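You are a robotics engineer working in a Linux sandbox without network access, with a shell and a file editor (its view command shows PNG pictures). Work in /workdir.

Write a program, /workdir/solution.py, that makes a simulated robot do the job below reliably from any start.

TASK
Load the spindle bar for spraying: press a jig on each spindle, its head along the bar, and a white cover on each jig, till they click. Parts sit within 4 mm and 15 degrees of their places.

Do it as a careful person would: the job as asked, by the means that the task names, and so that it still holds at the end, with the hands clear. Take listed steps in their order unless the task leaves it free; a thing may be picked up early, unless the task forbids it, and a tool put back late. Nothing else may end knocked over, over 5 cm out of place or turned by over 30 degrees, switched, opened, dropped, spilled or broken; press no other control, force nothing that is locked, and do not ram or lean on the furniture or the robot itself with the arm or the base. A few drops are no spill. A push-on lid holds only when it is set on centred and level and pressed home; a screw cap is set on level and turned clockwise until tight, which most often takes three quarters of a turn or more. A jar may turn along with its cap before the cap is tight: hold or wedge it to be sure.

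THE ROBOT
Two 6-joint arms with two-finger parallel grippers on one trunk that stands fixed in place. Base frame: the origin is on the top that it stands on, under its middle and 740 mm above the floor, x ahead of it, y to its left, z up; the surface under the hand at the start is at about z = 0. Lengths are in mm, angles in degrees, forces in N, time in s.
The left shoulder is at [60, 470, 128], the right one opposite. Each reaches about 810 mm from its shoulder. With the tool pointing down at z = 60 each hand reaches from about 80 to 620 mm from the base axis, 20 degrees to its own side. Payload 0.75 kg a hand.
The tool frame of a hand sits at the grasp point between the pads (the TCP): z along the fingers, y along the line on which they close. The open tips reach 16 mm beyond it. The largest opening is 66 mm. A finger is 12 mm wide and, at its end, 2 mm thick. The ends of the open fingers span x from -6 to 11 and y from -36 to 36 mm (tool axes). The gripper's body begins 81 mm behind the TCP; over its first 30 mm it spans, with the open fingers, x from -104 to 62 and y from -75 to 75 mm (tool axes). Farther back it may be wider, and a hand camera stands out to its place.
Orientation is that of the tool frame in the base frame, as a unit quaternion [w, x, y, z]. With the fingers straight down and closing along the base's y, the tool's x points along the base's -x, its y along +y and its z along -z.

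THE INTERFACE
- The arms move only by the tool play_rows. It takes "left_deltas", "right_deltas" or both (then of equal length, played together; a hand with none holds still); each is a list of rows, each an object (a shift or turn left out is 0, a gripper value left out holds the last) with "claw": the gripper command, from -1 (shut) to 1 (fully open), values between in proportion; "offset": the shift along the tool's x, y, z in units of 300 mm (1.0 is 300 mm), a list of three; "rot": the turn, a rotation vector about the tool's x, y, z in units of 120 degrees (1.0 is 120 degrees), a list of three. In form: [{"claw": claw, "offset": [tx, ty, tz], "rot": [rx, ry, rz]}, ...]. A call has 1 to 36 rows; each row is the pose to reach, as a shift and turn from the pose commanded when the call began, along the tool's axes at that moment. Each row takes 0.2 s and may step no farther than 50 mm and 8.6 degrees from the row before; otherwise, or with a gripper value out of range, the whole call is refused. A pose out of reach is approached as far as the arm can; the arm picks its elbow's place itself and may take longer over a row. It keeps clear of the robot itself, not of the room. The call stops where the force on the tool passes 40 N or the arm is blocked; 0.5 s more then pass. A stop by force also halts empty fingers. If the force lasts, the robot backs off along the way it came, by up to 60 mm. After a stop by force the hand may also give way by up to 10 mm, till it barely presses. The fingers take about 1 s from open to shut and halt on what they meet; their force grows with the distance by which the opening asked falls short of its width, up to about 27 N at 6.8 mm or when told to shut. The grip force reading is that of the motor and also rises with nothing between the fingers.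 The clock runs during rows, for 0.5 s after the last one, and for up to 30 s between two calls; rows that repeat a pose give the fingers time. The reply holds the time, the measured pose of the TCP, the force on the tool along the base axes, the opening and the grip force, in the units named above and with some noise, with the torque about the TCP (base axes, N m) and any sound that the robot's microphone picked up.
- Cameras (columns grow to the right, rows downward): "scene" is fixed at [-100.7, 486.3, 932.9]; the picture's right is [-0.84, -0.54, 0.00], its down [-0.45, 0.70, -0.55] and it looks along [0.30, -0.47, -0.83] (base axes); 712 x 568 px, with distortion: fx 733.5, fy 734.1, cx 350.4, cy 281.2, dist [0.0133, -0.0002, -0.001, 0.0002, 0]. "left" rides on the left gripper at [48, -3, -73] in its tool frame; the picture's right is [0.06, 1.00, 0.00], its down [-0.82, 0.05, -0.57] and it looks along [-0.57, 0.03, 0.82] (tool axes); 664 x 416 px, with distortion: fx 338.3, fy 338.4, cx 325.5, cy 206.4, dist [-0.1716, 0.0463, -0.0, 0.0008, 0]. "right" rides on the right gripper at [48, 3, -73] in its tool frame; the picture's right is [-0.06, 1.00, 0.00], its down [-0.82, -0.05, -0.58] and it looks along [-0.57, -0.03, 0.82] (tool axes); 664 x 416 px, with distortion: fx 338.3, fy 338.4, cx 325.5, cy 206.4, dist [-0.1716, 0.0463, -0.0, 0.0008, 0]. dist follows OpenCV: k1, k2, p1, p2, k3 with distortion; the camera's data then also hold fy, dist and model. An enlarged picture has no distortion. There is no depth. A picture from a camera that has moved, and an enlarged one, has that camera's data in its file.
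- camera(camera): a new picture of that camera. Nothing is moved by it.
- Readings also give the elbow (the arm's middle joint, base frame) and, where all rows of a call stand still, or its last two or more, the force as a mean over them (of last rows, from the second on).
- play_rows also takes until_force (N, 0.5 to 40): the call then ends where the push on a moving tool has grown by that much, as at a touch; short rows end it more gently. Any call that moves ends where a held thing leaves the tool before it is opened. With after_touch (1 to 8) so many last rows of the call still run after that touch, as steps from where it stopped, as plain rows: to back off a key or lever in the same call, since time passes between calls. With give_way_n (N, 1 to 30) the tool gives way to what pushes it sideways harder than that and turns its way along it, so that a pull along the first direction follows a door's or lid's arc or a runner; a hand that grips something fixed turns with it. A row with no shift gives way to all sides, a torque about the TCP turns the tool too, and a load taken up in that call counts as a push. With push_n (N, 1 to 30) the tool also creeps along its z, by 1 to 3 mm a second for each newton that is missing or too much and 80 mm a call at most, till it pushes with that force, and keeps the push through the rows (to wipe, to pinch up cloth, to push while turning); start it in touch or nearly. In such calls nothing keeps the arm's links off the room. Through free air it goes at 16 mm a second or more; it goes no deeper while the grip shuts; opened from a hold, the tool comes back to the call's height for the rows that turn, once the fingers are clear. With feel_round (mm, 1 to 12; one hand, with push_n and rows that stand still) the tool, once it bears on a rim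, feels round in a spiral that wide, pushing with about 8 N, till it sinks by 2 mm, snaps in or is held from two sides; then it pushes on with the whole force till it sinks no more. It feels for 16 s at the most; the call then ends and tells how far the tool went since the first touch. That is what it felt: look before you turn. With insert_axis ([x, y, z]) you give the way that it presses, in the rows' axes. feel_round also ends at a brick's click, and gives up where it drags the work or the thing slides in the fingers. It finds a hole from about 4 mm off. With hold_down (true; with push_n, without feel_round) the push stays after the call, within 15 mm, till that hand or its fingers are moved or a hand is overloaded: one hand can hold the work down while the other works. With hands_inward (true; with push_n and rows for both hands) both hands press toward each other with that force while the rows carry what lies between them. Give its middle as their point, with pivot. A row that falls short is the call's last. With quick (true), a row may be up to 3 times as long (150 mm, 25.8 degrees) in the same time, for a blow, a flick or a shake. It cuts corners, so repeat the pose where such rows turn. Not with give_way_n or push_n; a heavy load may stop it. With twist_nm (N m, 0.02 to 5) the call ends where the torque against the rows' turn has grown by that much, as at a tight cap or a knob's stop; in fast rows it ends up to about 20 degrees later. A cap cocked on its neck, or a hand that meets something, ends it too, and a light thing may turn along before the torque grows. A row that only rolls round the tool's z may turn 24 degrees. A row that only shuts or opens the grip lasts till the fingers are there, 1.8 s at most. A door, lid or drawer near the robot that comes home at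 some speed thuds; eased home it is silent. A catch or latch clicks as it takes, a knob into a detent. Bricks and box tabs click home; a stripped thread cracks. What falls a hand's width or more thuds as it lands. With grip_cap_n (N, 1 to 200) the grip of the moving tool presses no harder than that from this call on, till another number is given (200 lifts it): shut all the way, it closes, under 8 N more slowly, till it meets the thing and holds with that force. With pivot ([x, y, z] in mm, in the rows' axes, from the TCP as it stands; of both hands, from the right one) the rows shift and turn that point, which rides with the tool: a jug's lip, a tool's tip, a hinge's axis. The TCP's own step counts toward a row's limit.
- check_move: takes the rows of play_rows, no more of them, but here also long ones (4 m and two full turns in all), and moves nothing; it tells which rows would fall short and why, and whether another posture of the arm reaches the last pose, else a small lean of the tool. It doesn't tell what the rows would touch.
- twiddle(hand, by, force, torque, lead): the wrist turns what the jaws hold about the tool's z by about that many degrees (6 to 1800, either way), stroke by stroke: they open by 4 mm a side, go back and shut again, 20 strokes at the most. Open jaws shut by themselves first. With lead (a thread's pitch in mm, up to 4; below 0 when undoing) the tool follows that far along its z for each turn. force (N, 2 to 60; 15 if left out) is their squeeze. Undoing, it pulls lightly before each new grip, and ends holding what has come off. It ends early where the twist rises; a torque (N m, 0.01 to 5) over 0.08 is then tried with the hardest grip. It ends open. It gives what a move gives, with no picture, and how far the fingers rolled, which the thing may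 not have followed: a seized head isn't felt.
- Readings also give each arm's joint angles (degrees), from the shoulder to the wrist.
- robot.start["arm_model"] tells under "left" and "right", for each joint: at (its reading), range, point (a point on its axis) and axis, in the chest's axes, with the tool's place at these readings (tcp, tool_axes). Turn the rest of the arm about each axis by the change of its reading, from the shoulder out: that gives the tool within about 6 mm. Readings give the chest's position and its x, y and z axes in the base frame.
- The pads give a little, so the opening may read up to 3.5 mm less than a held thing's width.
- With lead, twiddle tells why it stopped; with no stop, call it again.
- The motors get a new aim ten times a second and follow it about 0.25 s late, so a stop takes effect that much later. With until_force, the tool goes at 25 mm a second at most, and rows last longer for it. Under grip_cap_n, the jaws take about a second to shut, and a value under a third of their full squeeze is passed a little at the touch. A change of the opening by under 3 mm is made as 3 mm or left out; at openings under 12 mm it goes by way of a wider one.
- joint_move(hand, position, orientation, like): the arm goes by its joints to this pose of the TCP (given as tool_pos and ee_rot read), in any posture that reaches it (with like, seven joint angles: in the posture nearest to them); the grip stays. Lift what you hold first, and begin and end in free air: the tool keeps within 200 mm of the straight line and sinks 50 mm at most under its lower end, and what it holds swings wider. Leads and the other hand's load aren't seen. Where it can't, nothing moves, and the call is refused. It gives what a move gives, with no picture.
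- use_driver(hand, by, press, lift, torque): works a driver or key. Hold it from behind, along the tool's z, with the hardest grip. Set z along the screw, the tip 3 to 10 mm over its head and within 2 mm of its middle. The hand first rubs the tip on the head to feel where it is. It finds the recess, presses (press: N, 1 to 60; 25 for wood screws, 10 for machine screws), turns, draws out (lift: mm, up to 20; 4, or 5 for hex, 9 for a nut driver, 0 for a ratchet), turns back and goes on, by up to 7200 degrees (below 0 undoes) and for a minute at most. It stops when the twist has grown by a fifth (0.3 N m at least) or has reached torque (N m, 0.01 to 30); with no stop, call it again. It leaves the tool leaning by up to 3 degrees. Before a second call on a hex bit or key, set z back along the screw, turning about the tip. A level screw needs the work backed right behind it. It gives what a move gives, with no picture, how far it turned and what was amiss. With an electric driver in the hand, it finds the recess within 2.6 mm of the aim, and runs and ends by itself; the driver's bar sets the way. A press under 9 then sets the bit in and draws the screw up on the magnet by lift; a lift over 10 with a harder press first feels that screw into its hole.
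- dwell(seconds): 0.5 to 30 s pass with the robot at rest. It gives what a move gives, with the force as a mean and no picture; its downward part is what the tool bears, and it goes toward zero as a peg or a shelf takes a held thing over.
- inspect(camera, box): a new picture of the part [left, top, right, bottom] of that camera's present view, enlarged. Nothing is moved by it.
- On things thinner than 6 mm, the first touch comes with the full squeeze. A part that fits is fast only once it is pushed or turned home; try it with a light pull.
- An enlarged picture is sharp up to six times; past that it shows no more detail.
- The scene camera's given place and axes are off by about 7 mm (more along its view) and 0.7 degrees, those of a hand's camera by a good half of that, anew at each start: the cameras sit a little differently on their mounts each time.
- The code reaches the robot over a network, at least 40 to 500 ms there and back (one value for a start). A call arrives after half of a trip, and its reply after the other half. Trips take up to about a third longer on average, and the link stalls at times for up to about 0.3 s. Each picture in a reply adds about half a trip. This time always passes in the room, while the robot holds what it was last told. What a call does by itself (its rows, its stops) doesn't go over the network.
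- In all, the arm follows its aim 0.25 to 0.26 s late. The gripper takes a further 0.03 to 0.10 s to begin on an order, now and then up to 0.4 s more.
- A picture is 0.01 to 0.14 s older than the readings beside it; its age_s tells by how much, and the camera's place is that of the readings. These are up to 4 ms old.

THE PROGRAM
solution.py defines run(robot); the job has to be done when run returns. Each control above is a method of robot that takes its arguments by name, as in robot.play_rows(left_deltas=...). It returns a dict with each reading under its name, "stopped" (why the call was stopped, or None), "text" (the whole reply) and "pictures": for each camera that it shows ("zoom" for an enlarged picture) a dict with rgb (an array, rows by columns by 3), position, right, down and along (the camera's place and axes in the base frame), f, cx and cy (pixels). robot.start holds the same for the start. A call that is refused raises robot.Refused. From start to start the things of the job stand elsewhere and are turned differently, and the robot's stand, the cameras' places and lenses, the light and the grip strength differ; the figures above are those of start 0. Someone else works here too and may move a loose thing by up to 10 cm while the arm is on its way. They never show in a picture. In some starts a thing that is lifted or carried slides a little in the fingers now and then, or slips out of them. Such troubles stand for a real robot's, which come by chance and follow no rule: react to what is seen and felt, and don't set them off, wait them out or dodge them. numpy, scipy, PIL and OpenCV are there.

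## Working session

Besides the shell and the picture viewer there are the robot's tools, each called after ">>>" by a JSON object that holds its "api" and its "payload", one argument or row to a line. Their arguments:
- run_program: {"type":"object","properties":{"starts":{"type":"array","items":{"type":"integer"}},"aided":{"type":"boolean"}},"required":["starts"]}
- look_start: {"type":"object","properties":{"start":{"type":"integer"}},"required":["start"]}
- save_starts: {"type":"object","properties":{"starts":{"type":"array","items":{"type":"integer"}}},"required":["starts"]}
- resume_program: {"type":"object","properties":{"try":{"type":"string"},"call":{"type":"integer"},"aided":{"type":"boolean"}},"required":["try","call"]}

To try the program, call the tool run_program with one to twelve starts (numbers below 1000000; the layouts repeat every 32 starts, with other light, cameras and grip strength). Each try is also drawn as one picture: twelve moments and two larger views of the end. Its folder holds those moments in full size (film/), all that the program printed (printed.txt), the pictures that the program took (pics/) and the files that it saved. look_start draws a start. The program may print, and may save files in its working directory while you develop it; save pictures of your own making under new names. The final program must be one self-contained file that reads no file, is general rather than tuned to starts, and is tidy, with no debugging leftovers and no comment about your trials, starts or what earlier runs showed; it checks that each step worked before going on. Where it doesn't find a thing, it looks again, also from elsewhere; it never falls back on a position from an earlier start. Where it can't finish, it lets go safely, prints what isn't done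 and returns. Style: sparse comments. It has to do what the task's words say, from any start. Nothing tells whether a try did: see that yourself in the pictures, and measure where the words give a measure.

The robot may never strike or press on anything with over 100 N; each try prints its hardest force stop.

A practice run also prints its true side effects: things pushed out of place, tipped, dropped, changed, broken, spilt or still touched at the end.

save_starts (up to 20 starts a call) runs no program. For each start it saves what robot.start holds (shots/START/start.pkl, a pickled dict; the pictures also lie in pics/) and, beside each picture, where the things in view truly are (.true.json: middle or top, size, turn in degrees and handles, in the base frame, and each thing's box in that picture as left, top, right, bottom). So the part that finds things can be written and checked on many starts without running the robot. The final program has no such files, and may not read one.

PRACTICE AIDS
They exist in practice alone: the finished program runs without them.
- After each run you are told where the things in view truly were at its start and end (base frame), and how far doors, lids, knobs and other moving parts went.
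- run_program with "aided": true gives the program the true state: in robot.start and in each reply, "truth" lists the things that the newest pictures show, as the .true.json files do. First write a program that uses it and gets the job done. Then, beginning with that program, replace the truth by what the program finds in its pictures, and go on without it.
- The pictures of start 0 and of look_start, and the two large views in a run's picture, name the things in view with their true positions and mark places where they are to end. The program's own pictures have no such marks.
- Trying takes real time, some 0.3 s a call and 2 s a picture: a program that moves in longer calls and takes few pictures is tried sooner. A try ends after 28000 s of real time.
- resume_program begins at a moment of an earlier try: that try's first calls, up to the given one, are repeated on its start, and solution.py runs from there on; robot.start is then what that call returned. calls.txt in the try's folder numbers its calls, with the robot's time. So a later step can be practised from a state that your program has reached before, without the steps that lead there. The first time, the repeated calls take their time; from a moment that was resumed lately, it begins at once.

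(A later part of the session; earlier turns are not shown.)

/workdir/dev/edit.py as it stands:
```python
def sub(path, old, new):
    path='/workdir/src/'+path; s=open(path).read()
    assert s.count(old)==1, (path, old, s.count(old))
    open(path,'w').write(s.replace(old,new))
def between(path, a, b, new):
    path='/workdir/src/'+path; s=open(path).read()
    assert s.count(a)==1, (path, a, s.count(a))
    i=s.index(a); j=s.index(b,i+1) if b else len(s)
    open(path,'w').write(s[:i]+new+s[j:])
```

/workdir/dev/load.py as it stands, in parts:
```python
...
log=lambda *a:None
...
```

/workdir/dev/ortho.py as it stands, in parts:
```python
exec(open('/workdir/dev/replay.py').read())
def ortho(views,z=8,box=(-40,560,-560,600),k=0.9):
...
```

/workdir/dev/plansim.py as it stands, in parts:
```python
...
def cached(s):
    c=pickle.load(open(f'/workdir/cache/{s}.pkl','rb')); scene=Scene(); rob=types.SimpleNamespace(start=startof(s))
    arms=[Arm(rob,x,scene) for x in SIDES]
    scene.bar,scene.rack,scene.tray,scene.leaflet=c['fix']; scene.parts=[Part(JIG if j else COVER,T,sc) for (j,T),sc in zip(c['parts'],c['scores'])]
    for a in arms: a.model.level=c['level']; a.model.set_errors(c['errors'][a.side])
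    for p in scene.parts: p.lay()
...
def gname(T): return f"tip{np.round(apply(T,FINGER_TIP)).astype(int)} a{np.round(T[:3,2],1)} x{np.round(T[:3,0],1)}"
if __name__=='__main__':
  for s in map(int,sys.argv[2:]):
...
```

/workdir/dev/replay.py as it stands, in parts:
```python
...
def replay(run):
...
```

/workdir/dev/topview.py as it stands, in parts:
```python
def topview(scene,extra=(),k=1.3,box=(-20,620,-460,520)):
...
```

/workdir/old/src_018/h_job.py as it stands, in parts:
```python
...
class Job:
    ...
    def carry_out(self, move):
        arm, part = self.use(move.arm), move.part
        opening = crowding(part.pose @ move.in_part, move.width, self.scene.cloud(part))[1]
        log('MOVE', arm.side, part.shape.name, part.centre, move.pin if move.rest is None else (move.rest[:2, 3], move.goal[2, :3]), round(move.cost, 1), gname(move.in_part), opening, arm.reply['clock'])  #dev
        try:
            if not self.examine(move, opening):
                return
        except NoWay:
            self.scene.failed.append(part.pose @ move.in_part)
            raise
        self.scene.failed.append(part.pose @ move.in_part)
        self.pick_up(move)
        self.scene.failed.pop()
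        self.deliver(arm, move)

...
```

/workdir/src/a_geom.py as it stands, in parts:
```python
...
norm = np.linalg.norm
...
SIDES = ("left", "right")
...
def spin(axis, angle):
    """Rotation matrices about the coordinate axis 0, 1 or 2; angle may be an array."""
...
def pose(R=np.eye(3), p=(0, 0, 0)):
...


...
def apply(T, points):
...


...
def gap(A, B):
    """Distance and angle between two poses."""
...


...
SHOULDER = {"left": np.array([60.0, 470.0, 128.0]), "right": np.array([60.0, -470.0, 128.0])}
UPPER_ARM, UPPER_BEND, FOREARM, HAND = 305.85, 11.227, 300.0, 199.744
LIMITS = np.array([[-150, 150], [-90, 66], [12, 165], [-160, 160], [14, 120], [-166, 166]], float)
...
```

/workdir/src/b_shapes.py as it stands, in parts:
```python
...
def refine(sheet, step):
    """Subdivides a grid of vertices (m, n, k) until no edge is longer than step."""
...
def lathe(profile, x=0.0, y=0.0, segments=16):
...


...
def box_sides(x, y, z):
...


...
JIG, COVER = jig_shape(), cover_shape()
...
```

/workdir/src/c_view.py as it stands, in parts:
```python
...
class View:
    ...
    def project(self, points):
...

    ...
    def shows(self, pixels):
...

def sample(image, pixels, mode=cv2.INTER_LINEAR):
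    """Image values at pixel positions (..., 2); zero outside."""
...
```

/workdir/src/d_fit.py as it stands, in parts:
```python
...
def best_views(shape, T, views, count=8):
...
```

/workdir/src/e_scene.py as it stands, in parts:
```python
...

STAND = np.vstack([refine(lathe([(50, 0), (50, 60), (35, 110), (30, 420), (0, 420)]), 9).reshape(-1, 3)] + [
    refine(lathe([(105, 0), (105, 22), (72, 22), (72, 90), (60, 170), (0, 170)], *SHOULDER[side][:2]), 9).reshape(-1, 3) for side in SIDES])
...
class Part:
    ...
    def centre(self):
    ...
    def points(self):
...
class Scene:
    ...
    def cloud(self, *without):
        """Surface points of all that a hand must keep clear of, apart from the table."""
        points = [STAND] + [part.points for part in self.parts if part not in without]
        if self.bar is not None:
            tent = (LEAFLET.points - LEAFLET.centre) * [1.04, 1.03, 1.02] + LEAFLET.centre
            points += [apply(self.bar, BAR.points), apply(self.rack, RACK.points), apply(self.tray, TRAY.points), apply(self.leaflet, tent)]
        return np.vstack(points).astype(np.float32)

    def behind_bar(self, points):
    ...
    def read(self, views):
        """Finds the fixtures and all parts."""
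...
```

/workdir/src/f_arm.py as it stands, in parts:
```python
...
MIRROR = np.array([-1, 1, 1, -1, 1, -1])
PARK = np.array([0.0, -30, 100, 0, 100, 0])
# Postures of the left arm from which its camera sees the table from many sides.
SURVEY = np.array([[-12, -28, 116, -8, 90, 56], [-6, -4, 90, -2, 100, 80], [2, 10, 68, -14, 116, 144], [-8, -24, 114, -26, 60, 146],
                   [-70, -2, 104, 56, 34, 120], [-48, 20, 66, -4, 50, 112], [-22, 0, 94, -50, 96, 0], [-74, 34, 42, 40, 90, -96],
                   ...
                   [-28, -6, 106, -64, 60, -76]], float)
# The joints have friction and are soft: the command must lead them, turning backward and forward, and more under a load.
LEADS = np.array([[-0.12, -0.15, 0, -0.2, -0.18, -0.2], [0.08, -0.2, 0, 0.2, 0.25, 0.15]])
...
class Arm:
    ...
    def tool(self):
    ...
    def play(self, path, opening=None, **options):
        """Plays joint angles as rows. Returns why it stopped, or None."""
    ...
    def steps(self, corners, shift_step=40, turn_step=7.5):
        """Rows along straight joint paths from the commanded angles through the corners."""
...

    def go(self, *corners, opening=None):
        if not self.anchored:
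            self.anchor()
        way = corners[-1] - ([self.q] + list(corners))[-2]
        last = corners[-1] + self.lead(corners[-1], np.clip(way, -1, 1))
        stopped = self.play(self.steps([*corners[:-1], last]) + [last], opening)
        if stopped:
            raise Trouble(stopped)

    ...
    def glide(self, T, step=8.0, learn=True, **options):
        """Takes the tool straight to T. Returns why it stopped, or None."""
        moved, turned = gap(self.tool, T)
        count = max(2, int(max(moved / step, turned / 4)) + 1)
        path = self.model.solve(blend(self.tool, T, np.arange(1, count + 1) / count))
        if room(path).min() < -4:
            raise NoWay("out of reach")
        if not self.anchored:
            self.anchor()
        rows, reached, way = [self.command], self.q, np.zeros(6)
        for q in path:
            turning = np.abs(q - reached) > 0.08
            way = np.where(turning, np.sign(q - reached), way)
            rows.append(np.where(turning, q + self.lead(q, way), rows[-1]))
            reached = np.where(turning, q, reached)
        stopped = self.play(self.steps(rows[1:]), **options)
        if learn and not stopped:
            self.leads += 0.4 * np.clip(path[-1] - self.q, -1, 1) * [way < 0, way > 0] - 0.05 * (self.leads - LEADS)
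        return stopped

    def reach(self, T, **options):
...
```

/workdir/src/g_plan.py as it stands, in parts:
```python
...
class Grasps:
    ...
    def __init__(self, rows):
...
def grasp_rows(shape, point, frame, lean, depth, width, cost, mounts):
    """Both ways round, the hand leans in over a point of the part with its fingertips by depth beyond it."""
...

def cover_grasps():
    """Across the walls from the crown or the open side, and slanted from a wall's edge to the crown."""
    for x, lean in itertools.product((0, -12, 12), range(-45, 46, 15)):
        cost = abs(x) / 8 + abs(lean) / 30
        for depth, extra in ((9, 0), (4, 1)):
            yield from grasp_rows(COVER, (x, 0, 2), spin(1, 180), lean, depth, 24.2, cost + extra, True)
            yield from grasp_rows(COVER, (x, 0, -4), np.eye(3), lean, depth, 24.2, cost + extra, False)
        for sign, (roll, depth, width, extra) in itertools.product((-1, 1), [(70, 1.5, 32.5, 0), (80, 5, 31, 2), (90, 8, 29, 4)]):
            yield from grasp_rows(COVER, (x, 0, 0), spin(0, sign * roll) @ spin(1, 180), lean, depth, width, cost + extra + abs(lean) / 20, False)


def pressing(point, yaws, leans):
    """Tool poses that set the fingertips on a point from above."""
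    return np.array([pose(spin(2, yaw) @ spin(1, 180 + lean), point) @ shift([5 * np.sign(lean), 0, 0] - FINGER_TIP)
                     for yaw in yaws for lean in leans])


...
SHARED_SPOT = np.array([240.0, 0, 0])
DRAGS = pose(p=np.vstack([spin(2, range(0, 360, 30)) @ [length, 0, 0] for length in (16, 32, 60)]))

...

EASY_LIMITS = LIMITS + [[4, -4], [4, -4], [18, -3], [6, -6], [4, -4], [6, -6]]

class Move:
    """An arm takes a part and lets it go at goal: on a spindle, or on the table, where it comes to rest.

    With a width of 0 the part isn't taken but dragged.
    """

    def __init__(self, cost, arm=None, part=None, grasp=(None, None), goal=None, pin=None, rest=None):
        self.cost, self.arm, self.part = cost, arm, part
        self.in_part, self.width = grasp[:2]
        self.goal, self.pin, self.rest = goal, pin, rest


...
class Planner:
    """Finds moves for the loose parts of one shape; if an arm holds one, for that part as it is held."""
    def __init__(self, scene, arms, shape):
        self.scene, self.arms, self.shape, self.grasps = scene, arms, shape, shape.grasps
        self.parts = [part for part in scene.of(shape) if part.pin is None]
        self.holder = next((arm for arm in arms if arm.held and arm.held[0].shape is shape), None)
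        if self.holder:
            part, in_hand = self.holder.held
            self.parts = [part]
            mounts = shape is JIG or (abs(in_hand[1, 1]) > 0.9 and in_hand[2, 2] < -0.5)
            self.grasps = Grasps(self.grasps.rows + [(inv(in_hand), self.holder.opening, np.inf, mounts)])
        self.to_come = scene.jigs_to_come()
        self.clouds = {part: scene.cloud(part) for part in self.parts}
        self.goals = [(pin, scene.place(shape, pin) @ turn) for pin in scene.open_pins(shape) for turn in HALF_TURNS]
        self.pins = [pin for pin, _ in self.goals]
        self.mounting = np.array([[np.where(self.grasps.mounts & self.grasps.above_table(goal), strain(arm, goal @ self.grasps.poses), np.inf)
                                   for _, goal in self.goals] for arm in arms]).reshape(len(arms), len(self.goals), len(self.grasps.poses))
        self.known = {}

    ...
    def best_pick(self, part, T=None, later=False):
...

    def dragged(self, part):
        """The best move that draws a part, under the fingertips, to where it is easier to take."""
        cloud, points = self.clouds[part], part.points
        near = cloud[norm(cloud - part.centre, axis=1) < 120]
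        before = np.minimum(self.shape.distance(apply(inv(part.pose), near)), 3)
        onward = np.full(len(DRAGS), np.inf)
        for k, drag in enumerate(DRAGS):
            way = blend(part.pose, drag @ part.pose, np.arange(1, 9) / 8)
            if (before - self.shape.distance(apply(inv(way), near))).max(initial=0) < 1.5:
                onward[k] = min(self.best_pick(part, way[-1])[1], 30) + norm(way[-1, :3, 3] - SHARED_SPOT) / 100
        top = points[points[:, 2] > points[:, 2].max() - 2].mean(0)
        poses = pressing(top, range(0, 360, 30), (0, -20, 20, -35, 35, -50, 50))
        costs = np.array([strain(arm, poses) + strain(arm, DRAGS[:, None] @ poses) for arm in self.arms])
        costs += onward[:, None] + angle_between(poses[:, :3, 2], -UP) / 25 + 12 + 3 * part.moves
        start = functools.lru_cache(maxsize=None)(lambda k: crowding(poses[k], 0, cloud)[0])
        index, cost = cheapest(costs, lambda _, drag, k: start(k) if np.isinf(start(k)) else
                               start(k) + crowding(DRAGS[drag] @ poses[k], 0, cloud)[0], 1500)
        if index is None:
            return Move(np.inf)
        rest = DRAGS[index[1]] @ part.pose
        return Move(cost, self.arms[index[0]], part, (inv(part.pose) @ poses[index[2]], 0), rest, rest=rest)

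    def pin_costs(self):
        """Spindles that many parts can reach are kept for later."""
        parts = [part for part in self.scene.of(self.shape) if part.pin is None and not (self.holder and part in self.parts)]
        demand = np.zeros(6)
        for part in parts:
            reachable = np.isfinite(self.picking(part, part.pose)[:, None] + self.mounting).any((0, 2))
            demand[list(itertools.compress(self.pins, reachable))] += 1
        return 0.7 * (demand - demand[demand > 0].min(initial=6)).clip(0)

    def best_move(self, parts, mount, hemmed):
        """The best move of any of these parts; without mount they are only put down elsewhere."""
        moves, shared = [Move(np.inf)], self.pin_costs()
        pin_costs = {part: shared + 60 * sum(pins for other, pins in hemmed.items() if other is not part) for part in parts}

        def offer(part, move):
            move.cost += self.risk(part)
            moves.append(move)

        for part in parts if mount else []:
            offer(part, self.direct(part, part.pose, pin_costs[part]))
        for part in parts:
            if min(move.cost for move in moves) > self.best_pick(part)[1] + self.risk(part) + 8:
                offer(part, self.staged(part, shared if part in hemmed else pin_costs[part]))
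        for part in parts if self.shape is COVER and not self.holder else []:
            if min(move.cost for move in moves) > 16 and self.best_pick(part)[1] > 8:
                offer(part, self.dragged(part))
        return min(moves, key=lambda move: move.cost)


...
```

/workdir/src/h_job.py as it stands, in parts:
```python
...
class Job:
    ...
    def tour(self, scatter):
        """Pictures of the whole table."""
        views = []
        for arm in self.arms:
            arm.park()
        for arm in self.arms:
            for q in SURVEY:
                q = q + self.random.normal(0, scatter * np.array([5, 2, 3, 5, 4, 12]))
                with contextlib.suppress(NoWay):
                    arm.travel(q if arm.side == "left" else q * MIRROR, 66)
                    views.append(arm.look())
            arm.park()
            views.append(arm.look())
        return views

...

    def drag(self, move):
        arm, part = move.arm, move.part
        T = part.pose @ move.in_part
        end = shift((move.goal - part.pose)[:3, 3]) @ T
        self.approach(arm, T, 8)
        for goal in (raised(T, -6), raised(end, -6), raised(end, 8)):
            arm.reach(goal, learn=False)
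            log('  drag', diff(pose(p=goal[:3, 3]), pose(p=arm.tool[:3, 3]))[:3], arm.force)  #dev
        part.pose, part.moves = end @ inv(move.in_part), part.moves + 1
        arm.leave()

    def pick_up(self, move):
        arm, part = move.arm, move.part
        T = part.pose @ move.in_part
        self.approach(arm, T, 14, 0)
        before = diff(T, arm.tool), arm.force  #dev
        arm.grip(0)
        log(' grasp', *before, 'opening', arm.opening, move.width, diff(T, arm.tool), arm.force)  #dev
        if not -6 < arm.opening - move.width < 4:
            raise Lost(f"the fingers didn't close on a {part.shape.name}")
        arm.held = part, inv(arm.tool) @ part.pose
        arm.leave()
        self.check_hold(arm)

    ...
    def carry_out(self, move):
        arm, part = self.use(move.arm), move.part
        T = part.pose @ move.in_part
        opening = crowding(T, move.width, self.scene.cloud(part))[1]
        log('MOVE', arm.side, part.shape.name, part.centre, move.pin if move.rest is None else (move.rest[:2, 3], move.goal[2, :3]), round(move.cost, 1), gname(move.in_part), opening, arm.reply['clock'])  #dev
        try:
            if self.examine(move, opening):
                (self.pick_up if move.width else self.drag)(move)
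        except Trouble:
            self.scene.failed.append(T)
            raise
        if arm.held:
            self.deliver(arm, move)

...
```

View /workdir/v/a.jpg

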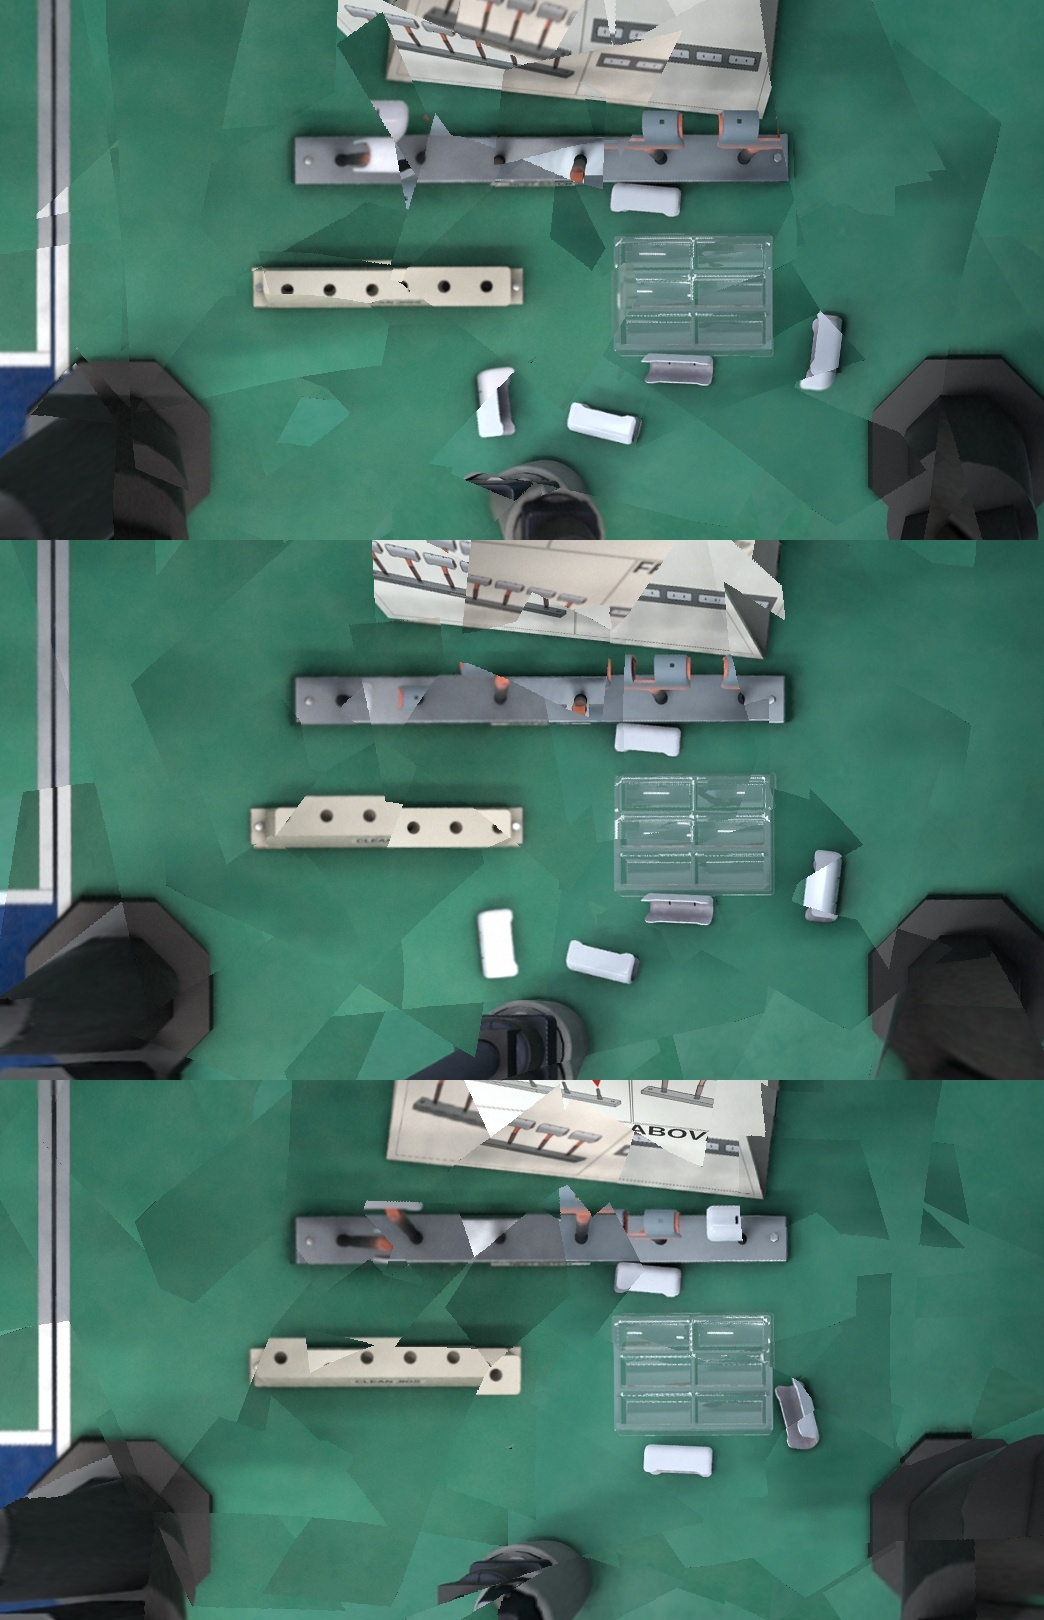

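```bash
cd /workdir && sed -n 533,558p runs/019_start5/log.txt | grep -v -E "spindle|^   F" | cut -c1-200; cat > /tmp/h.py <<'E'
exec(open('/workdir/dev/plansim.py').read().split("if __name__")[0])
exec(open('/workdir/dev/topview.py').read())
ims=[]
for s in range(32):
    scene,arms=cached(s); P=Planner(scene,arms,COVER)
    for p in P.parts:
        i,c=P.best_pick(p)
        if c>8:
            # without jigs
            keep=scene.parts; scene.parts=[q for q in keep if q.shape is COVER]; P2=Planner(scene,arms,COVER); c2=P2.best_pick(p)[1]; scene.parts=keep
            print(s,p.centre.round(),'crown',p.pose[:3,2].round(2),'cost',round(c,1),'nojigs',round(c2,1),gname(P.grasps.poses[i[1]]) if i else None,'bar gap',(-25-scene.behind_bar(p.points).max()).round(1),flush=True)
            x,y=p.centre[:2]; im=topview(scene,k=1.6,box=(x-80,x+80,y-80,y+80))[:255,:255]
            cv2.arrowedLine(im,(128,128),(int(128-30*p.pose[1,2]),int(128-30*p.pose[0,2])),(0,0,255),2); cv2.putText(im,f'{s} {c:.0f} {c2:.0f}',(3,16),0,.55,(0,255,255),2); ims.append(im)
ims+=[ims[0]*0]*(-len(ims)%6)
cv2.imwrite('/workdir/v/a.jpg',np.vstack([np.hstack(ims[k:k+6]) for k in range(0,len(ims),6)]))
E
OMP_NUM_THREADS=1 python /tmp/h.py
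```

```text
[197]MOVE right cover [ 173.2 -315.2   12.1] (array([ 120., -240.]), array([0. , 0.4, 0.9])) 10.0 tip[ 0 -1 -1] a[ 0.  -0.9 -0.3] x[ 1.  0. -0.] 44.5 3608.7
   !! right [] stopped in row 7 (right hand): the arm was blocked (upper arm on something outside); the commanded pose is now the measured one 3712.2
TROUBLE Trouble stopped in row 7 (right hand): the arm was blocked (upper arm on something outside); the commanded pose is now the measured one
SURVEY 26 j40.69 j50.67 j30.59 j20.64 j00.64 j10.64 c50.67 c40.69 c[173, -315, 12]0.84 c[338, -119, 12]0.84 c[89, -70, 12]0.81 c[337, -119, 32]0.43
MOVE right cover [ 89.5 -70.4  12.1] (array([ 120., -240.]), array([ 0. , -0.4,  0.9])) 9.8 tip[-1 -1  1] a[ 0.5  0.8 -0.3] x[ 0.9 -0.5  0.2] 44.5 3810.0
 examine 2 [-0.6  1.3 -0.5 -0.2  0.3  0.2] [-0.1 -0.5  0.3 -1.7  0.7  2.2] 0.93
[198][199] grasp [ 0.  -0.4  0.3 -0.   0.1 -0.1] [-0.4  0.   0.6] opening 32.2 32.5 [-0.9 -1.2  0.4  0.2 -0.2 -0.2] [ 0.1 -1.8  1.5]
 in hand [-0.8  0.3  2.1 -3.4 -1.6 -0.7] 0.72 0.72 32.2
[200] in hand [-0.3 -0.1  0.4 -2.7  0.5 -1.4] 0.84 0.84 32.2
[201] down [-0.   0.1  0.1 -0.1 -0.3  0.3] [0.1 1.9 1.1] 1.1 9.6
MOVE right cover [ 120.  -240.    15.7] 0 0.8 tip[ 0  0 -7] a[ 0.  0. -1.] x[-1.  0. -0.] 36.2 3869.6
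 examine 2 [ -1.   15.4  -5.  -89.6   8.5  -8.7] [ 0.   0.1 -0.   0.1  0.1 -0.4] 0.94
[202][203]MOVE right cover [ 173.4 -315.4   12.1] (array([ 280., -320.]), array([0. , 0.4, 0.9])) 12.9 tip[1 1 1] a[-0.5 -0.8 -0.3] x[-0.9  0.5  0.2] 44.5 3884.6
 examine 2 [ 0.2 -0.6  0.5  0.1 -0.2  0.3] [ 0.3  0.5  0.3  1.7 -0.6  1.6] 0.92
[204][205] grasp [-0.1  0.1  0.6  0.1  0.   0.4] [-2.5 -0.9  1.1] opening 32.8 32.5 [-0.3  1.1  0.3 -0.  -0.   0.1] [-0.2 -0.5  0.9]
 in hand [ 0.2  0.6  0.3  4.1 -0.1 -1.1] 0.84 0.84 32.8
[206] in hand [ 0.1  0.   0.1  0.8  0.3 -0.4] 0.8 0.8 32.8
[207] down [ 0.6  0.2 -0.4 -0.3  0.  -0.2] [ 3.3  0.6 -3.7] 1.7 8.3
MOVE right cover [ 280.  -320.    15.7] 0 0.7 tip[ 0  0 -7] a[ 0.  0. -1.] x[-1.  0. -0.] 36.2 3919.3
 examine 2 [0. 0. 0. 0. 0. 0.] [0. 0. 0. 0. 0. 0.] 0.0
1 [380.  52.  12.] crown [ 0.99 -0.12  0.  ] cost 13.8 nojigs 13.8 tip[-10  -6   0] a[ 0.3 -1.  -0. ] x[-1.  -0.3 -0. ] bar gap 5.8
3 [ 196. -280.   12.] crown [-0.16  0.99 -0.  ] cost 27.3 nojigs 27.3 tip[-10   6   0] a[ 0.3  1.  -0. ] x[-1.   0.3 -0. ] bar gap 130.6
5 [ 337. -150.   12.] crown [ 1.   -0.08 -0.  ] cost inf nojigs inf None bar gap 2.7
9 [ 346. -226.   12.] crown [-0.27  0.96  0.  ] cost 11.9 nojigs 11.9 tip[13 -1  1] a[-0.5  0.8 -0.3] x[-0.9 -0.5  0.2] bar gap 19.7
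11 [218. -29.  12.] crown [-1.    0.08  0.  ] cost 9.0 nojigs 0.3 tip[-12   8   0] a[ 0.  1. -0.] x[-1.  0. -0.] bar gap 119.9
13 [384. 127.  12.] crown [ 1.   -0.03  0.  ] cost 11.9 nojigs 10.6 tip[12  8  0] a[ 0.  1. -0.] x[-1.  0. -0.] bar gap 11.8
14 [331.  34.  12.] crown [0.93 0.37 0.  ] cost 16.7 nojigs 7.2 tip[-12   0   0] a[ 0.3  0.9 -0.3] x[-1.   0.2 -0.1] bar gap 4.6
15 [385. 132.  12.] crown [ 0.98 -0.19 -0.  ] cost 18.1 nojigs 18.1 tip[9 5 0] a[-0.5  0.9 -0. ] x[0.9 0.5 0. ] bar gap 1.7
17 [385. -61.  12.] crown [-1.   -0.05 -0.  ] cost 8.3 nojigs 8.3 tip[ 0  5 -1] a[ 0.   1.  -0.2] x[-1.  0. -0.] bar gap 8.6
18 [381. -41.  12.] crown [ 0.93  0.37 -0.  ] cost 9.0 nojigs 9.0 tip[ 0  5 -1] a[ 0.   1.  -0.2] x[ 1. -0.  0.] bar gap 6.4
20 [392. -86.  12.] crown [ 1.   -0.06  0.  ] cost inf nojigs inf None bar gap 4.4
22 [384. -57.  12.] crown [0.96 0.27 0.  ] cost 9.1 nojigs 9.1 tip[-11   3  -1] a[ 0.3  1.  -0.2] x[-1.   0.3 -0. ] bar gap 6.3
22 [249. 220.  12.] crown [0.96 0.27 0.  ] cost 22.4 nojigs 22.4 tip[ 8 -4  0] a[-0.7 -0.7 -0. ] x[ 0.7 -0.7 -0. ] bar gap 136.2
25 [ 380. -168.   12.] crown [-1.    0.04  0.  ] cost 18.5 nojigs 18.5 tip[10  6  0] a[-0.3  1.  -0. ] x[1.  0.3 0. ] bar gap 16.9
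25 [105. -11.  12.] crown [-0.98  0.21  0.  ] cost 8.8 nojigs 8.8 tip[9 5 0] a[-0.5  0.9 -0. ] x[0.9 0.5 0. ] bar gap 288.3
25 [330.  69.  17.] crown [-0.61  0.79  0.02] cost 18.4 nojigs 18.4 tip[-8  4  0] a[ 0.7  0.7 -0. ] x[ 0.7 -0.7  0. ] bar gap 49.8
26 [ 378. -138.   12.] crown [ 0.97 -0.22 -0.  ] cost 8.1 nojigs 8.1 tip[ 0 -5 -1] a[ 0.  -1.  -0.2] x[-1. -0. -0.] bar gap 12.1
26 [259.  -1.  12.] crown [0.16 0.99 0.  ] cost 11.2 nojigs 1.1 tip[10 -6  0] a[-0.3 -1.  -0. ] x[-1.   0.3  0. ] bar gap 115.4
30 [ 383. -195.   12.] crown [ 0.99 -0.1  -0.  ] cost 9.9 nojigs 9.9 tip[-2  6  0] a[-0.3  1.  -0. ] x[1.  0.3 0. ] bar gap 10.2
```

View /workdir/v/a.jpg

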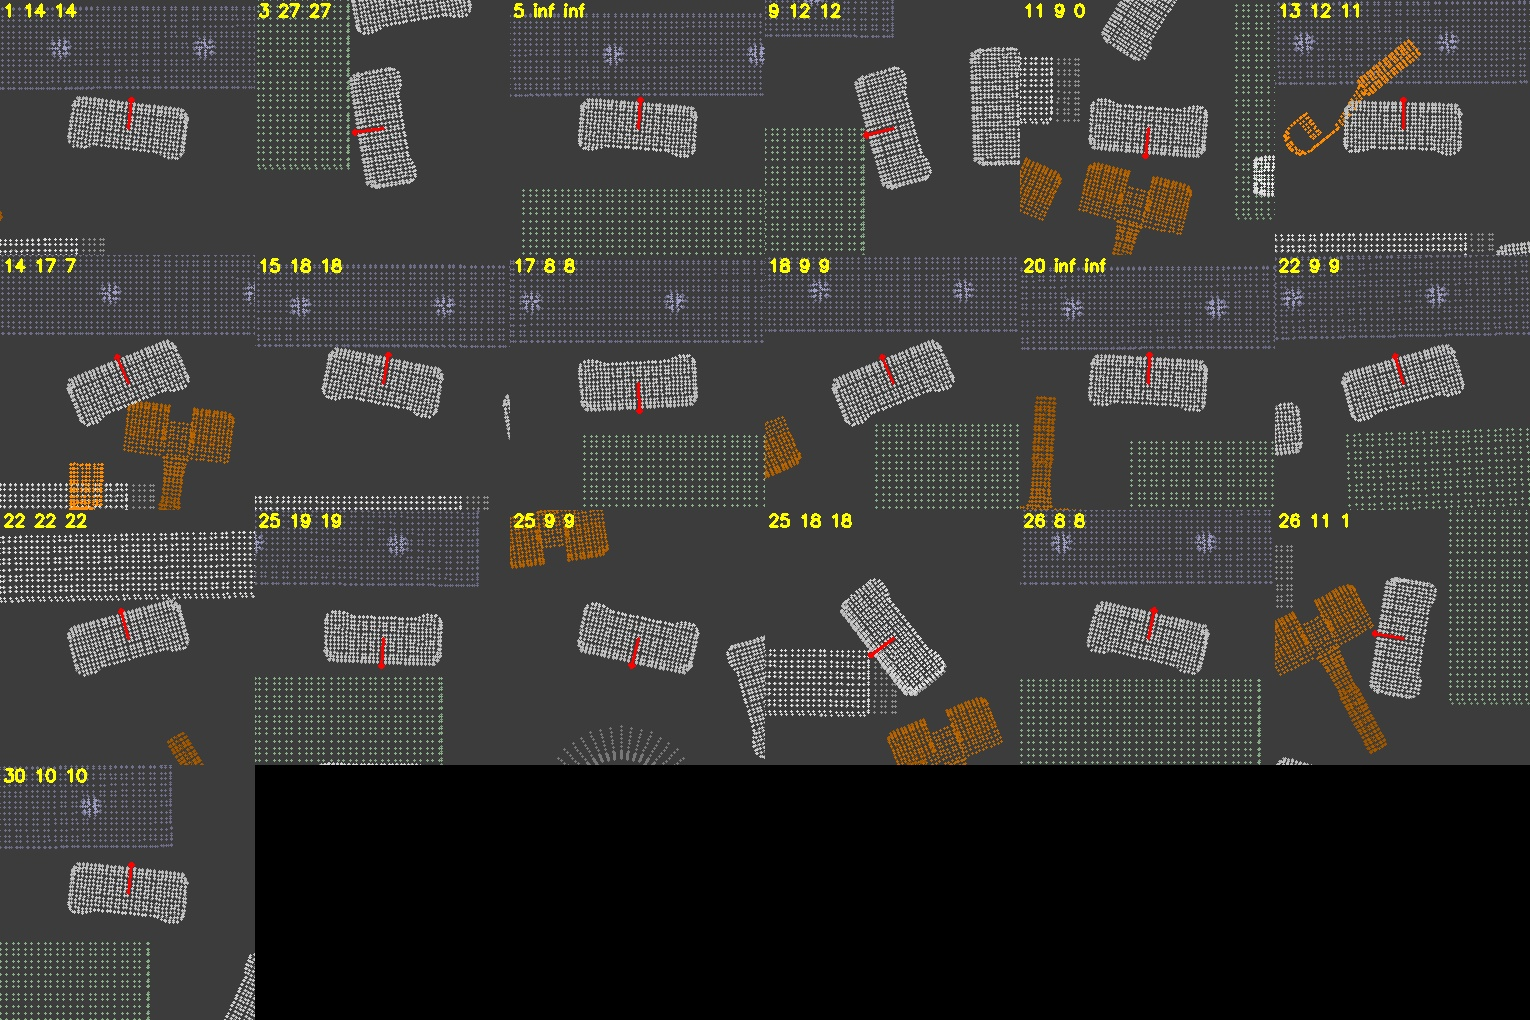

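```bash
cd /workdir && cp -r src old/src_019 && cat dev/edit.py && cat > /tmp/e.py <<'E'
import sys; sys.path.insert(0,'/workdir/dev')
from edit import sub, between
sub('a_geom','LIMITS = np.array([[-150, 150], [-90, 66], [12, 165],','# The upper arm may not lean far back: a wall and a shelf stand close to the bench.\nLIMITS = np.array([[-150, 150], [-26, 66], [20, 165],')
sub('a_geom','''for tool poses; NaN where out of reach."""''','''for tool poses; beyond the limits where out of reach."""''')
sub('a_geom','''    d = norm(w, axis=-1)
    d = np.where((d > 100) & (d < UPPER_ARM + FOREARM - 0.5), d, np.nan)
''','''    d = np.clip(norm(w, axis=-1), 50, UPPER_ARM + FOREARM - 0.01)
''')
sub('a_geom','''    return np.nan_to_num(np.minimum(q - limits[:, 0], limits[:, 1] - q).min(-1), nan=-99.0)
''','''    q, swing = np.array(q), np.radians(q[..., 0])
    q[..., 1] *= np.where(q[..., 1] < 0, np.maximum(np.abs(np.cos(swing)), np.abs(np.sin(swing))), 1)
    return np.minimum(q - limits[:, 0], limits[:, 1] - q).min(-1)
''')
E
python /tmp/e.py; grep -n "" src/a_geom.py | sed -n 100,142p
```

```text
def sub(path, old, new):
    path='/workdir/src/'+path; s=open(path).read()
    assert s.count(old)==1, (path, old, s.count(old))
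    open(path,'w').write(s.replace(old,new))
def between(path, a, b, new):
    path='/workdir/src/'+path; s=open(path).read()
    assert s.count(a)==1, (path, a, s.count(a))
    i=s.index(a); j=s.index(b,i+1) if b else len(s)
    open(path,'w').write(s[:i]+new+s[j:])
100:
101:# ---------------------------------------------------------------- kinematics
102:
103:SHOULDER = {"left": np.array([60.0, 470.0, 128.0]), "right": np.array([60.0, -470.0, 128.0])}
104:UPPER_ARM, UPPER_BEND, FOREARM, HAND = 305.85, 11.227, 300.0, 199.744
105:LIMITS = np.array([[-150, 150], [-90, 66], [12, 165], [-160, 160], [14, 120], [-166, 166]], float)
106:WRIST_TO_TOOL = np.array([[0.0, 0, 1], [0, 1, 0], [-1, 0, 0]])
107:
108:
109:def forward(side, q):
110:    """Tool pose, elbow and wrist point for joint angles q (..., 6)."""
111:    q = np.asarray(q, float)
112:    swing = spin(2, q[..., 0])
113:    elbow = SHOULDER[side] + UPPER_ARM * (swing @ spin(1, q[..., 1] + UPPER_BEND))[..., 2]
114:    R = swing @ spin(1, q[..., 1] + q[..., 2] - 90)
115:    wrist = elbow + FOREARM * R[..., 0]
116:    R = R @ spin(0, q[..., 3]) @ spin(1, q[..., 4]) @ spin(0, q[..., 5])
117:    return pose(R @ WRIST_TO_TOOL, wrist + HAND * R[..., 0]), elbow, wrist
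118:
119:
120:def inverse(side, T):
121:    """Joint angles (elbow up, wrist bent down) for tool poses; NaN where out of reach."""
122:    w = T[..., :3, 3] - HAND * T[..., :3, 2] - SHOULDER[side]
123:    d = norm(w, axis=-1)
124:    d = np.where((d > 100) & (d < UPPER_ARM + FOREARM - 0.5), d, np.nan)
125:    lift = np.degrees(np.arccos((UPPER_ARM ** 2 + d * d - FOREARM ** 2) / (2 * UPPER_ARM * d)))
126:    knee = np.degrees(np.arccos((UPPER_ARM ** 2 + FOREARM ** 2 - d * d) / (2 * UPPER_ARM * FOREARM)))
127:    q1 = np.degrees(np.arctan2(w[..., 1], w[..., 0]))
128:    q2 = np.degrees(np.arctan2(np.hypot(w[..., 0], w[..., 1]), w[..., 2])) - lift - UPPER_BEND
129:    q3 = 180 - knee + UPPER_BEND
130:    M = np.swapaxes(spin(2, q1) @ spin(1, q2 + q3 - 90), -1, -2) @ T[..., :3, :3] @ WRIST_TO_TOOL.T
131:    q4 = np.degrees(np.arctan2(M[..., 1, 0], -M[..., 2, 0]))
132:    q5 = np.degrees(np.arccos(np.clip(M[..., 0, 0], -1, 1)))
133:    q6 = np.degrees(np.arctan2(M[..., 0, 1], M[..., 0, 2]))
134:    return np.stack([q1, q2, q3, q4, q5, q6], -1)
135:
136:
137:def room(q, limits=LIMITS):
138:    """How far these joint angles are from the limits; below 0 where out of reach."""
139:    return np.nan_to_num(np.minimum(q - limits[:, 0], limits[:, 1] - q).min(-1), nan=-99.0)
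140:
141:Traceback (most recent call last):
  File "/tmp/e.py", line 3, in <module>
    sub('a_geom','LIMITS = np.array([[-150, 150], [-90, 66], [12, 165],','# The upper arm may not lean far back: a wall and a shelf stand close to the bench.\nLIMITS = np.array([[-150, 150], [-26, 66], [20, 165],')
    ~~~^^^^^^^^^^^^^^^^^^^^^^^^^^^^^^^^^^^^^^^^^^^^^^^^^^^^^^^^^^^^^^^^^^^^^^^^^^^^^^^^^^^^^^^^^^^^^^^^^^^^^^^^^^^^^^^^^^^^^^^^^^^^^^^^^^^^^^^^^^^^^^^^^^^^^^^^^^^^^^^^^^^^^^^^^^^^^^^^^^^^^^^^^^^^^^^^^^^^^^^^^^^^^^^
  File "/workdir/dev/edit.py", line 2, in sub
    path='/workdir/src/'+path; s=open(path).read()
                                 ~~~~^^^^^^
FileNotFoundError: [Errno 2] No such file or directory: '/workdir/src/a_geom'
```

```bash
cd /workdir && sed -i "s#path='/workdir/src/'+path;#path='/workdir/src/'+path+('' if path.endswith('.py') else '.py');#" dev/edit.py && python /tmp/e.py && cat > /tmp/e.py <<'E'
import sys; sys.path.insert(0,'/workdir/dev')
from edit import sub, between
between('e_scene','STAND = np.vstack','HALF_TURNS','''STAND = [lathe([(50, 0), (50, 60), (35, 110), (30, 420), (0, 420)])] + [
    lathe([(105, 0), (105, 22), (72, 22), (72, 90), (60, 170), (0, 170)], *SHOULDER[side][:2]) for side in SIDES]
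WALLS = box_sides((-105, 800), (-630, 630), (0, 560))[:, [2, 3, 0, 1]]
ROOM = np.vstack([refine(sheet, 9).reshape(-1, 3) for sheet in STAND] + [refine(WALLS, 18).reshape(-1, 3)])
WORK_LOW, WORK_HIGH = (-15, -520, -9), (600, 560, 108)
''')
sub('e_scene','points = [STAND] +','points = [ROOM] +')
sub('f_arm','PARK = np.array([0.0, -30, 100, 0, 100, 0])','PARK = np.array([0.0, -22, 92, 0, 100, 0])')
between('f_arm','SURVEY = np.array','# The joints have friction','''SURVEY = np.array([[-12, -22, 112, -8, 90, 56], [-6, -4, 90, -2, 100, 80], [2, 10, 68, -14, 114, 144], [-8, -22, 112, -26, 60, 146],
                   [-70, -2, 104, 56, 34, 120], [-48, 20, 66, -4, 50, 112], [-22, 0, 94, -50, 96, 0], [-74, 34, 42, 40, 90, -96],
                   [-72, -22, 106, -20, 72, -66], [-72, -23, 123, 2, 72, -58], [-70, -23, 120, 0, 66, -116],
                   [-28, -6, 106, -64, 60, -76]], float)
''')
sub('f_arm','''        stopped = self.play(self.steps([*corners[:-1], last]) + [last], opening)
        if stopped:
''','''        stopped = self.play(self.steps([*corners[:-1], last]) + [last], opening) or self.shortfall(corners[-1])
        if stopped:
''')
sub('f_arm','''    def go(self, *corners''','''    def shortfall(self, q):
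        """Tells if the arm has come to rest far from these joint angles; its command is then unknown."""
        moved, turned = gap(self.tool, self.model.tool(q))
        if moved > 8 or turned > 2.5: log('   short', round(moved, 1), round(turned, 1), (self.q - q).round(1), extra(self))  #dev
        if moved > 20 or turned > 5:
            self.anchored = False
            return "the arm fell short"
        return None

    def go(self, *corners''')
sub('f_arm','''        stopped = self.play(self.steps(rows[1:]), **options)
''','''        stopped = self.play(self.steps(rows[1:]), **options) or self.shortfall(path[-1])
''')
sub('h_job','''                q = q + self.random.normal(0, scatter * np.array([5, 2, 3, 5, 4, 12]))
''','''                q = np.clip(q + self.random.normal(0, scatter * np.array([5, 2, 3, 5, 4, 12])), *EASY_LIMITS.T)
''')
sub('g_plan','EASY_LIMITS = LIMITS + [[4, -4], [4, -4], [18, -3],','EASY_LIMITS = LIMITS + [[4, -4], [2, -4], [10, -3],')
# drag out
between('g_plan','DRAGS = pose','\n\n# -----','')
between('g_plan','    def dragged(self','    def pin_costs','')
between('g_plan','        for part in parts if self.shape is COVER and not','        return min(moves','')
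between('g_plan','''    """An arm takes a part and lets it go''','    def __init__(self, cost','''    """An arm takes a part and lets it go at goal: on a spindle, or on the table, where it comes to rest."""

''')
between('h_job','    def drag(self','    def pick_up','')
sub('h_job','(self.pick_up if move.width else self.drag)(move)','self.pick_up(move)')
between('g_plan','def cover_grasps','def pressing','''def cover_grasps():
    """Across the walls from the crown or the open side; and from a wall's edge to the crown, deep or just by the upper wall."""
    for x, lean in itertools.product((0, -12, 12, -26, 26), range(-45, 46, 15)):
        cost, ear = abs(x) / 8 + abs(lean) / 30, 2.6 * (abs(x) > 20)
        for depth, extra in ((9, 0), (4, 1)) if not ear else ():
            yield from grasp_rows(COVER, (x, 0, 2), spin(1, 180), lean, depth, 24.2, cost + extra, True)
            yield from grasp_rows(COVER, (x, 0, -4), np.eye(3), lean, depth, 24.2, cost + extra, False)
        for sign, (roll, depth, width, extra) in itertools.product((-1, 1), [(70, 1.5, 32.5, 0), (80, 5, 31, 2), (90, 6, 29, 4), (90, -5.2, 28.5, 5)]):
            if depth > 0 or not lean:
                frame = spin(0, sign * roll) @ spin(1, 180)
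                yield from grasp_rows(COVER, (x, 0, 1 - ear / 2), frame, lean, depth, width + ear, cost + extra + abs(lean) / 20, False)


''')
E
python /tmp/e.py; grep -n "SHARED_SPOT = " -A6 src/g_plan.py; cat > /tmp/g.py <<'E'
exec(open('/workdir/dev/plansim.py').read().split("if __name__")[0])
print(len(ROOM),len(COVER.grasps.rows))
for T,w,c,m in COVER.grasps.rows:
    if abs(T[0,2])<.01 and T[0,0]>0 and not m and T[1,2]>0.1: print(gname(T),w,c)
E
python /tmp/g.py
```

```text
82:SHARED_SPOT = np.array([240.0, 0, 0])
83-
84-
85-# ---------------------------------------------------------------- planning
86-
87-EASY_LIMITS = LIMITS + [[4, -4], [2, -4], [10, -3], [6, -6], [4, -4], [6, -6]]
88-
13490 597
tip[0 1 0] a[ 0.   0.9 -0.3] x[ 1. -0.  0.] 32.5 0.0
tip[0 5 0] a[ 0.   1.  -0.2] x[ 1. -0.  0.] 31.0 2.0
tip[0 6 1] a[ 0.  1. -0.] x[ 1. -0.  0.] 29.0 4.0
tip[ 0 -5  1] a[ 0.  1. -0.] x[ 1. -0.  0.] 28.5 5.0
tip[-12   1   0] a[ 0.   0.9 -0.3] x[ 1. -0.  0.] 32.5 1.5
tip[-12   5   0] a[ 0.   1.  -0.2] x[ 1. -0.  0.] 31.0 3.5
tip[-12   6   1] a[ 0.  1. -0.] x[ 1. -0.  0.] 29.0 5.5
tip[-12  -5   1] a[ 0.  1. -0.] x[ 1. -0.  0.] 28.5 6.5
tip[12  1  0] a[ 0.   0.9 -0.3] x[ 1. -0.  0.] 32.5 1.5
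tip[12  5  0] a[ 0.   1.  -0.2] x[ 1. -0.  0.] 31.0 3.5
tip[12  6  1] a[ 0.  1. -0.] x[ 1. -0.  0.] 29.0 5.5
tip[12 -5  1] a[ 0.  1. -0.] x[ 1. -0.  0.] 28.5 6.5
tip[-26   1  -1] a[ 0.   0.9 -0.3] x[ 1. -0.  0.] 35.1 3.25
tip[-26   5  -1] a[ 0.   1.  -0.2] x[ 1. -0.  0.] 33.6 5.25
tip[-26   6   0] a[ 0.  1. -0.] x[ 1. -0.  0.] 31.6 7.25
tip[-26  -5   0] a[ 0.  1. -0.] x[ 1. -0.  0.] 31.1 8.25
tip[26  1 -1] a[ 0.   0.9 -0.3] x[ 1. -0.  0.] 35.1 3.25
tip[26  5 -1] a[ 0.   1.  -0.2] x[ 1. -0.  0.] 33.6 5.25
tip[26  6  0] a[ 0.  1. -0.] x[ 1. -0.  0.] 31.6 7.25
tip[26 -5  0] a[ 0.  1. -0.] x[ 1. -0.  0.] 31.1 8.25
```

```bash
cd /workdir && grep -n "solid" src/*.py | cut -c1-140; cat > /tmp/g.py <<'E'
exec(open('/workdir/dev/replay.py').read())
_fp=find_parts
def green(shape,T,views):
    P=apply(T,shape.points[::7]); out=[]
    for v in best_views(shape,T,views):
        px=v.project(P); c=sample(v.rgb,px[v.shows(px)]).astype(float)
        out.append((c[:,0]-c[:,1])/(c[:,0]+c[:,1]+16)<-0.2)
    return np.concatenate(out).mean()
sc,S,mk=replay(sys.argv[1])
for k in sys.argv[2:]:
    views=mk(S[int(k)]); t=time.time(); sc.parts=[]; sc.read(views)
    print(k,round(time.time()-t),' '.join(f"{p.shape.name[0]}{p.centre.round().astype(int).tolist() if p.pin is None else p.pin}{p.score:.2f}/{green(p.shape,p.pose,views):.2f}" for p in sc.parts),flush=True)
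E
OMP_NUM_THREADS=1 python /tmp/g.py 019_start5 0 -7 -6 -5 & OMP_NUM_THREADS=1 python /tmp/g.py 019_start5 -4 -3 -2 -1; wait
```

```text
src/d_fit.py:116:def edge_candidates(profile, shown, solid):
src/d_fit.py:122:    if solid:
src/d_fit.py:132:def fit(shape, T, views, spread=LOOSE, reaches=(7, 4, 2.5), solid=True):
src/d_fit.py:146:        place, sure = edge_candidates(profile, shown, solid)
-4 15 j00.66/0.01 j10.67/0.01 j20.68/0.01 j30.61/0.02 j40.67/0.01 c40.67/0.01 j50.68/0.00 c50.68/0.02 c[338, -119, 12]0.84/0.00 c[213, -317, 12]0.80/0.00 c[133, -231, 13]0.79/0.00 c[293, 552, -14]0.43/0.27
0 25 j[315, 159, 15]0.69/0.01 j[111, 243, 27]0.66/0.04 j[229, -39, 8]0.65/0.03 j[153, 249, 8]0.64/0.01 j[354, 304, 8]0.63/0.02 j[171, 169, 9]0.59/0.01 c[322, -3, 12]0.89/0.00 c[33, -210, 13]0.87/0.01 c[338, -150, 12]0.87/0.00 c[173, -315, 12]0.85/0.01 c[111, 51, 12]0.81/0.01 c[90, -71, 12]0.80/0.02
-3 15 j00.57/0.01 j10.64/0.00 j20.61/0.00 j30.67/0.02 j40.70/0.01 c40.70/0.05 j50.65/0.00 c50.65/0.03 c[338, -119, 12]0.88/0.00 c[188, -286, 13]0.81/0.02 c[133, -231, 12]0.76/0.03 c[318, 541, 12]0.51/0.16
-7 17 j00.62/0.01 j10.63/0.01 j20.65/0.01 j30.59/0.01 j40.54/0.01 j50.67/0.01 c50.67/0.04 c[173, -315, 12]0.84/0.00 c[111, 51, 13]0.83/0.01 c[338, -119, 12]0.82/0.00 c[90, -71, 13]0.80/0.01 c[264, 564, -14]0.43/0.52
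-2 15 j00.69/0.00 c00.69/0.02 j10.62/0.01 j20.65/0.01 j30.61/0.01 j40.66/0.02 c40.66/0.04 j50.61/0.00 c50.61/0.04 c[137, -155, 13]0.84/0.00 c[338, -119, 12]0.82/0.00 c[197, 554, -15]0.49/0.34
-6 16 j00.64/0.01 j10.64/0.01 j20.64/0.01 j30.63/0.00 j40.69/0.01 c40.69/0.03 j50.67/0.00 c50.67/0.03 c[173, -315, 12]0.85/0.01 c[338, -119, 12]0.83/0.00 c[89, -70, 13]0.81/0.01 c[337, -119, 32]0.43/0.14
-1 14 j00.67/0.00 c00.67/0.00 j10.58/0.01 j20.64/0.01 j30.59/0.01 j40.68/0.00 c40.68/0.03 j50.69/0.01 c50.69/0.02 c[137, -154, 13]0.81/0.01 c[338, -119, 12]0.75/0.00 c[204, 540, 0]0.43/0.32
-5 18 j00.69/0.01 j10.63/0.01 j20.59/0.01 j30.62/0.01 j40.62/0.02 c40.62/0.02 j50.67/0.00 c50.67/0.02 c[338, -119, 12]0.84/0.00 c[132, -231, 13]0.74/0.01 c[213, -317, 13]0.74/0.01 c[213, 538, 8]0.43/0.23
```

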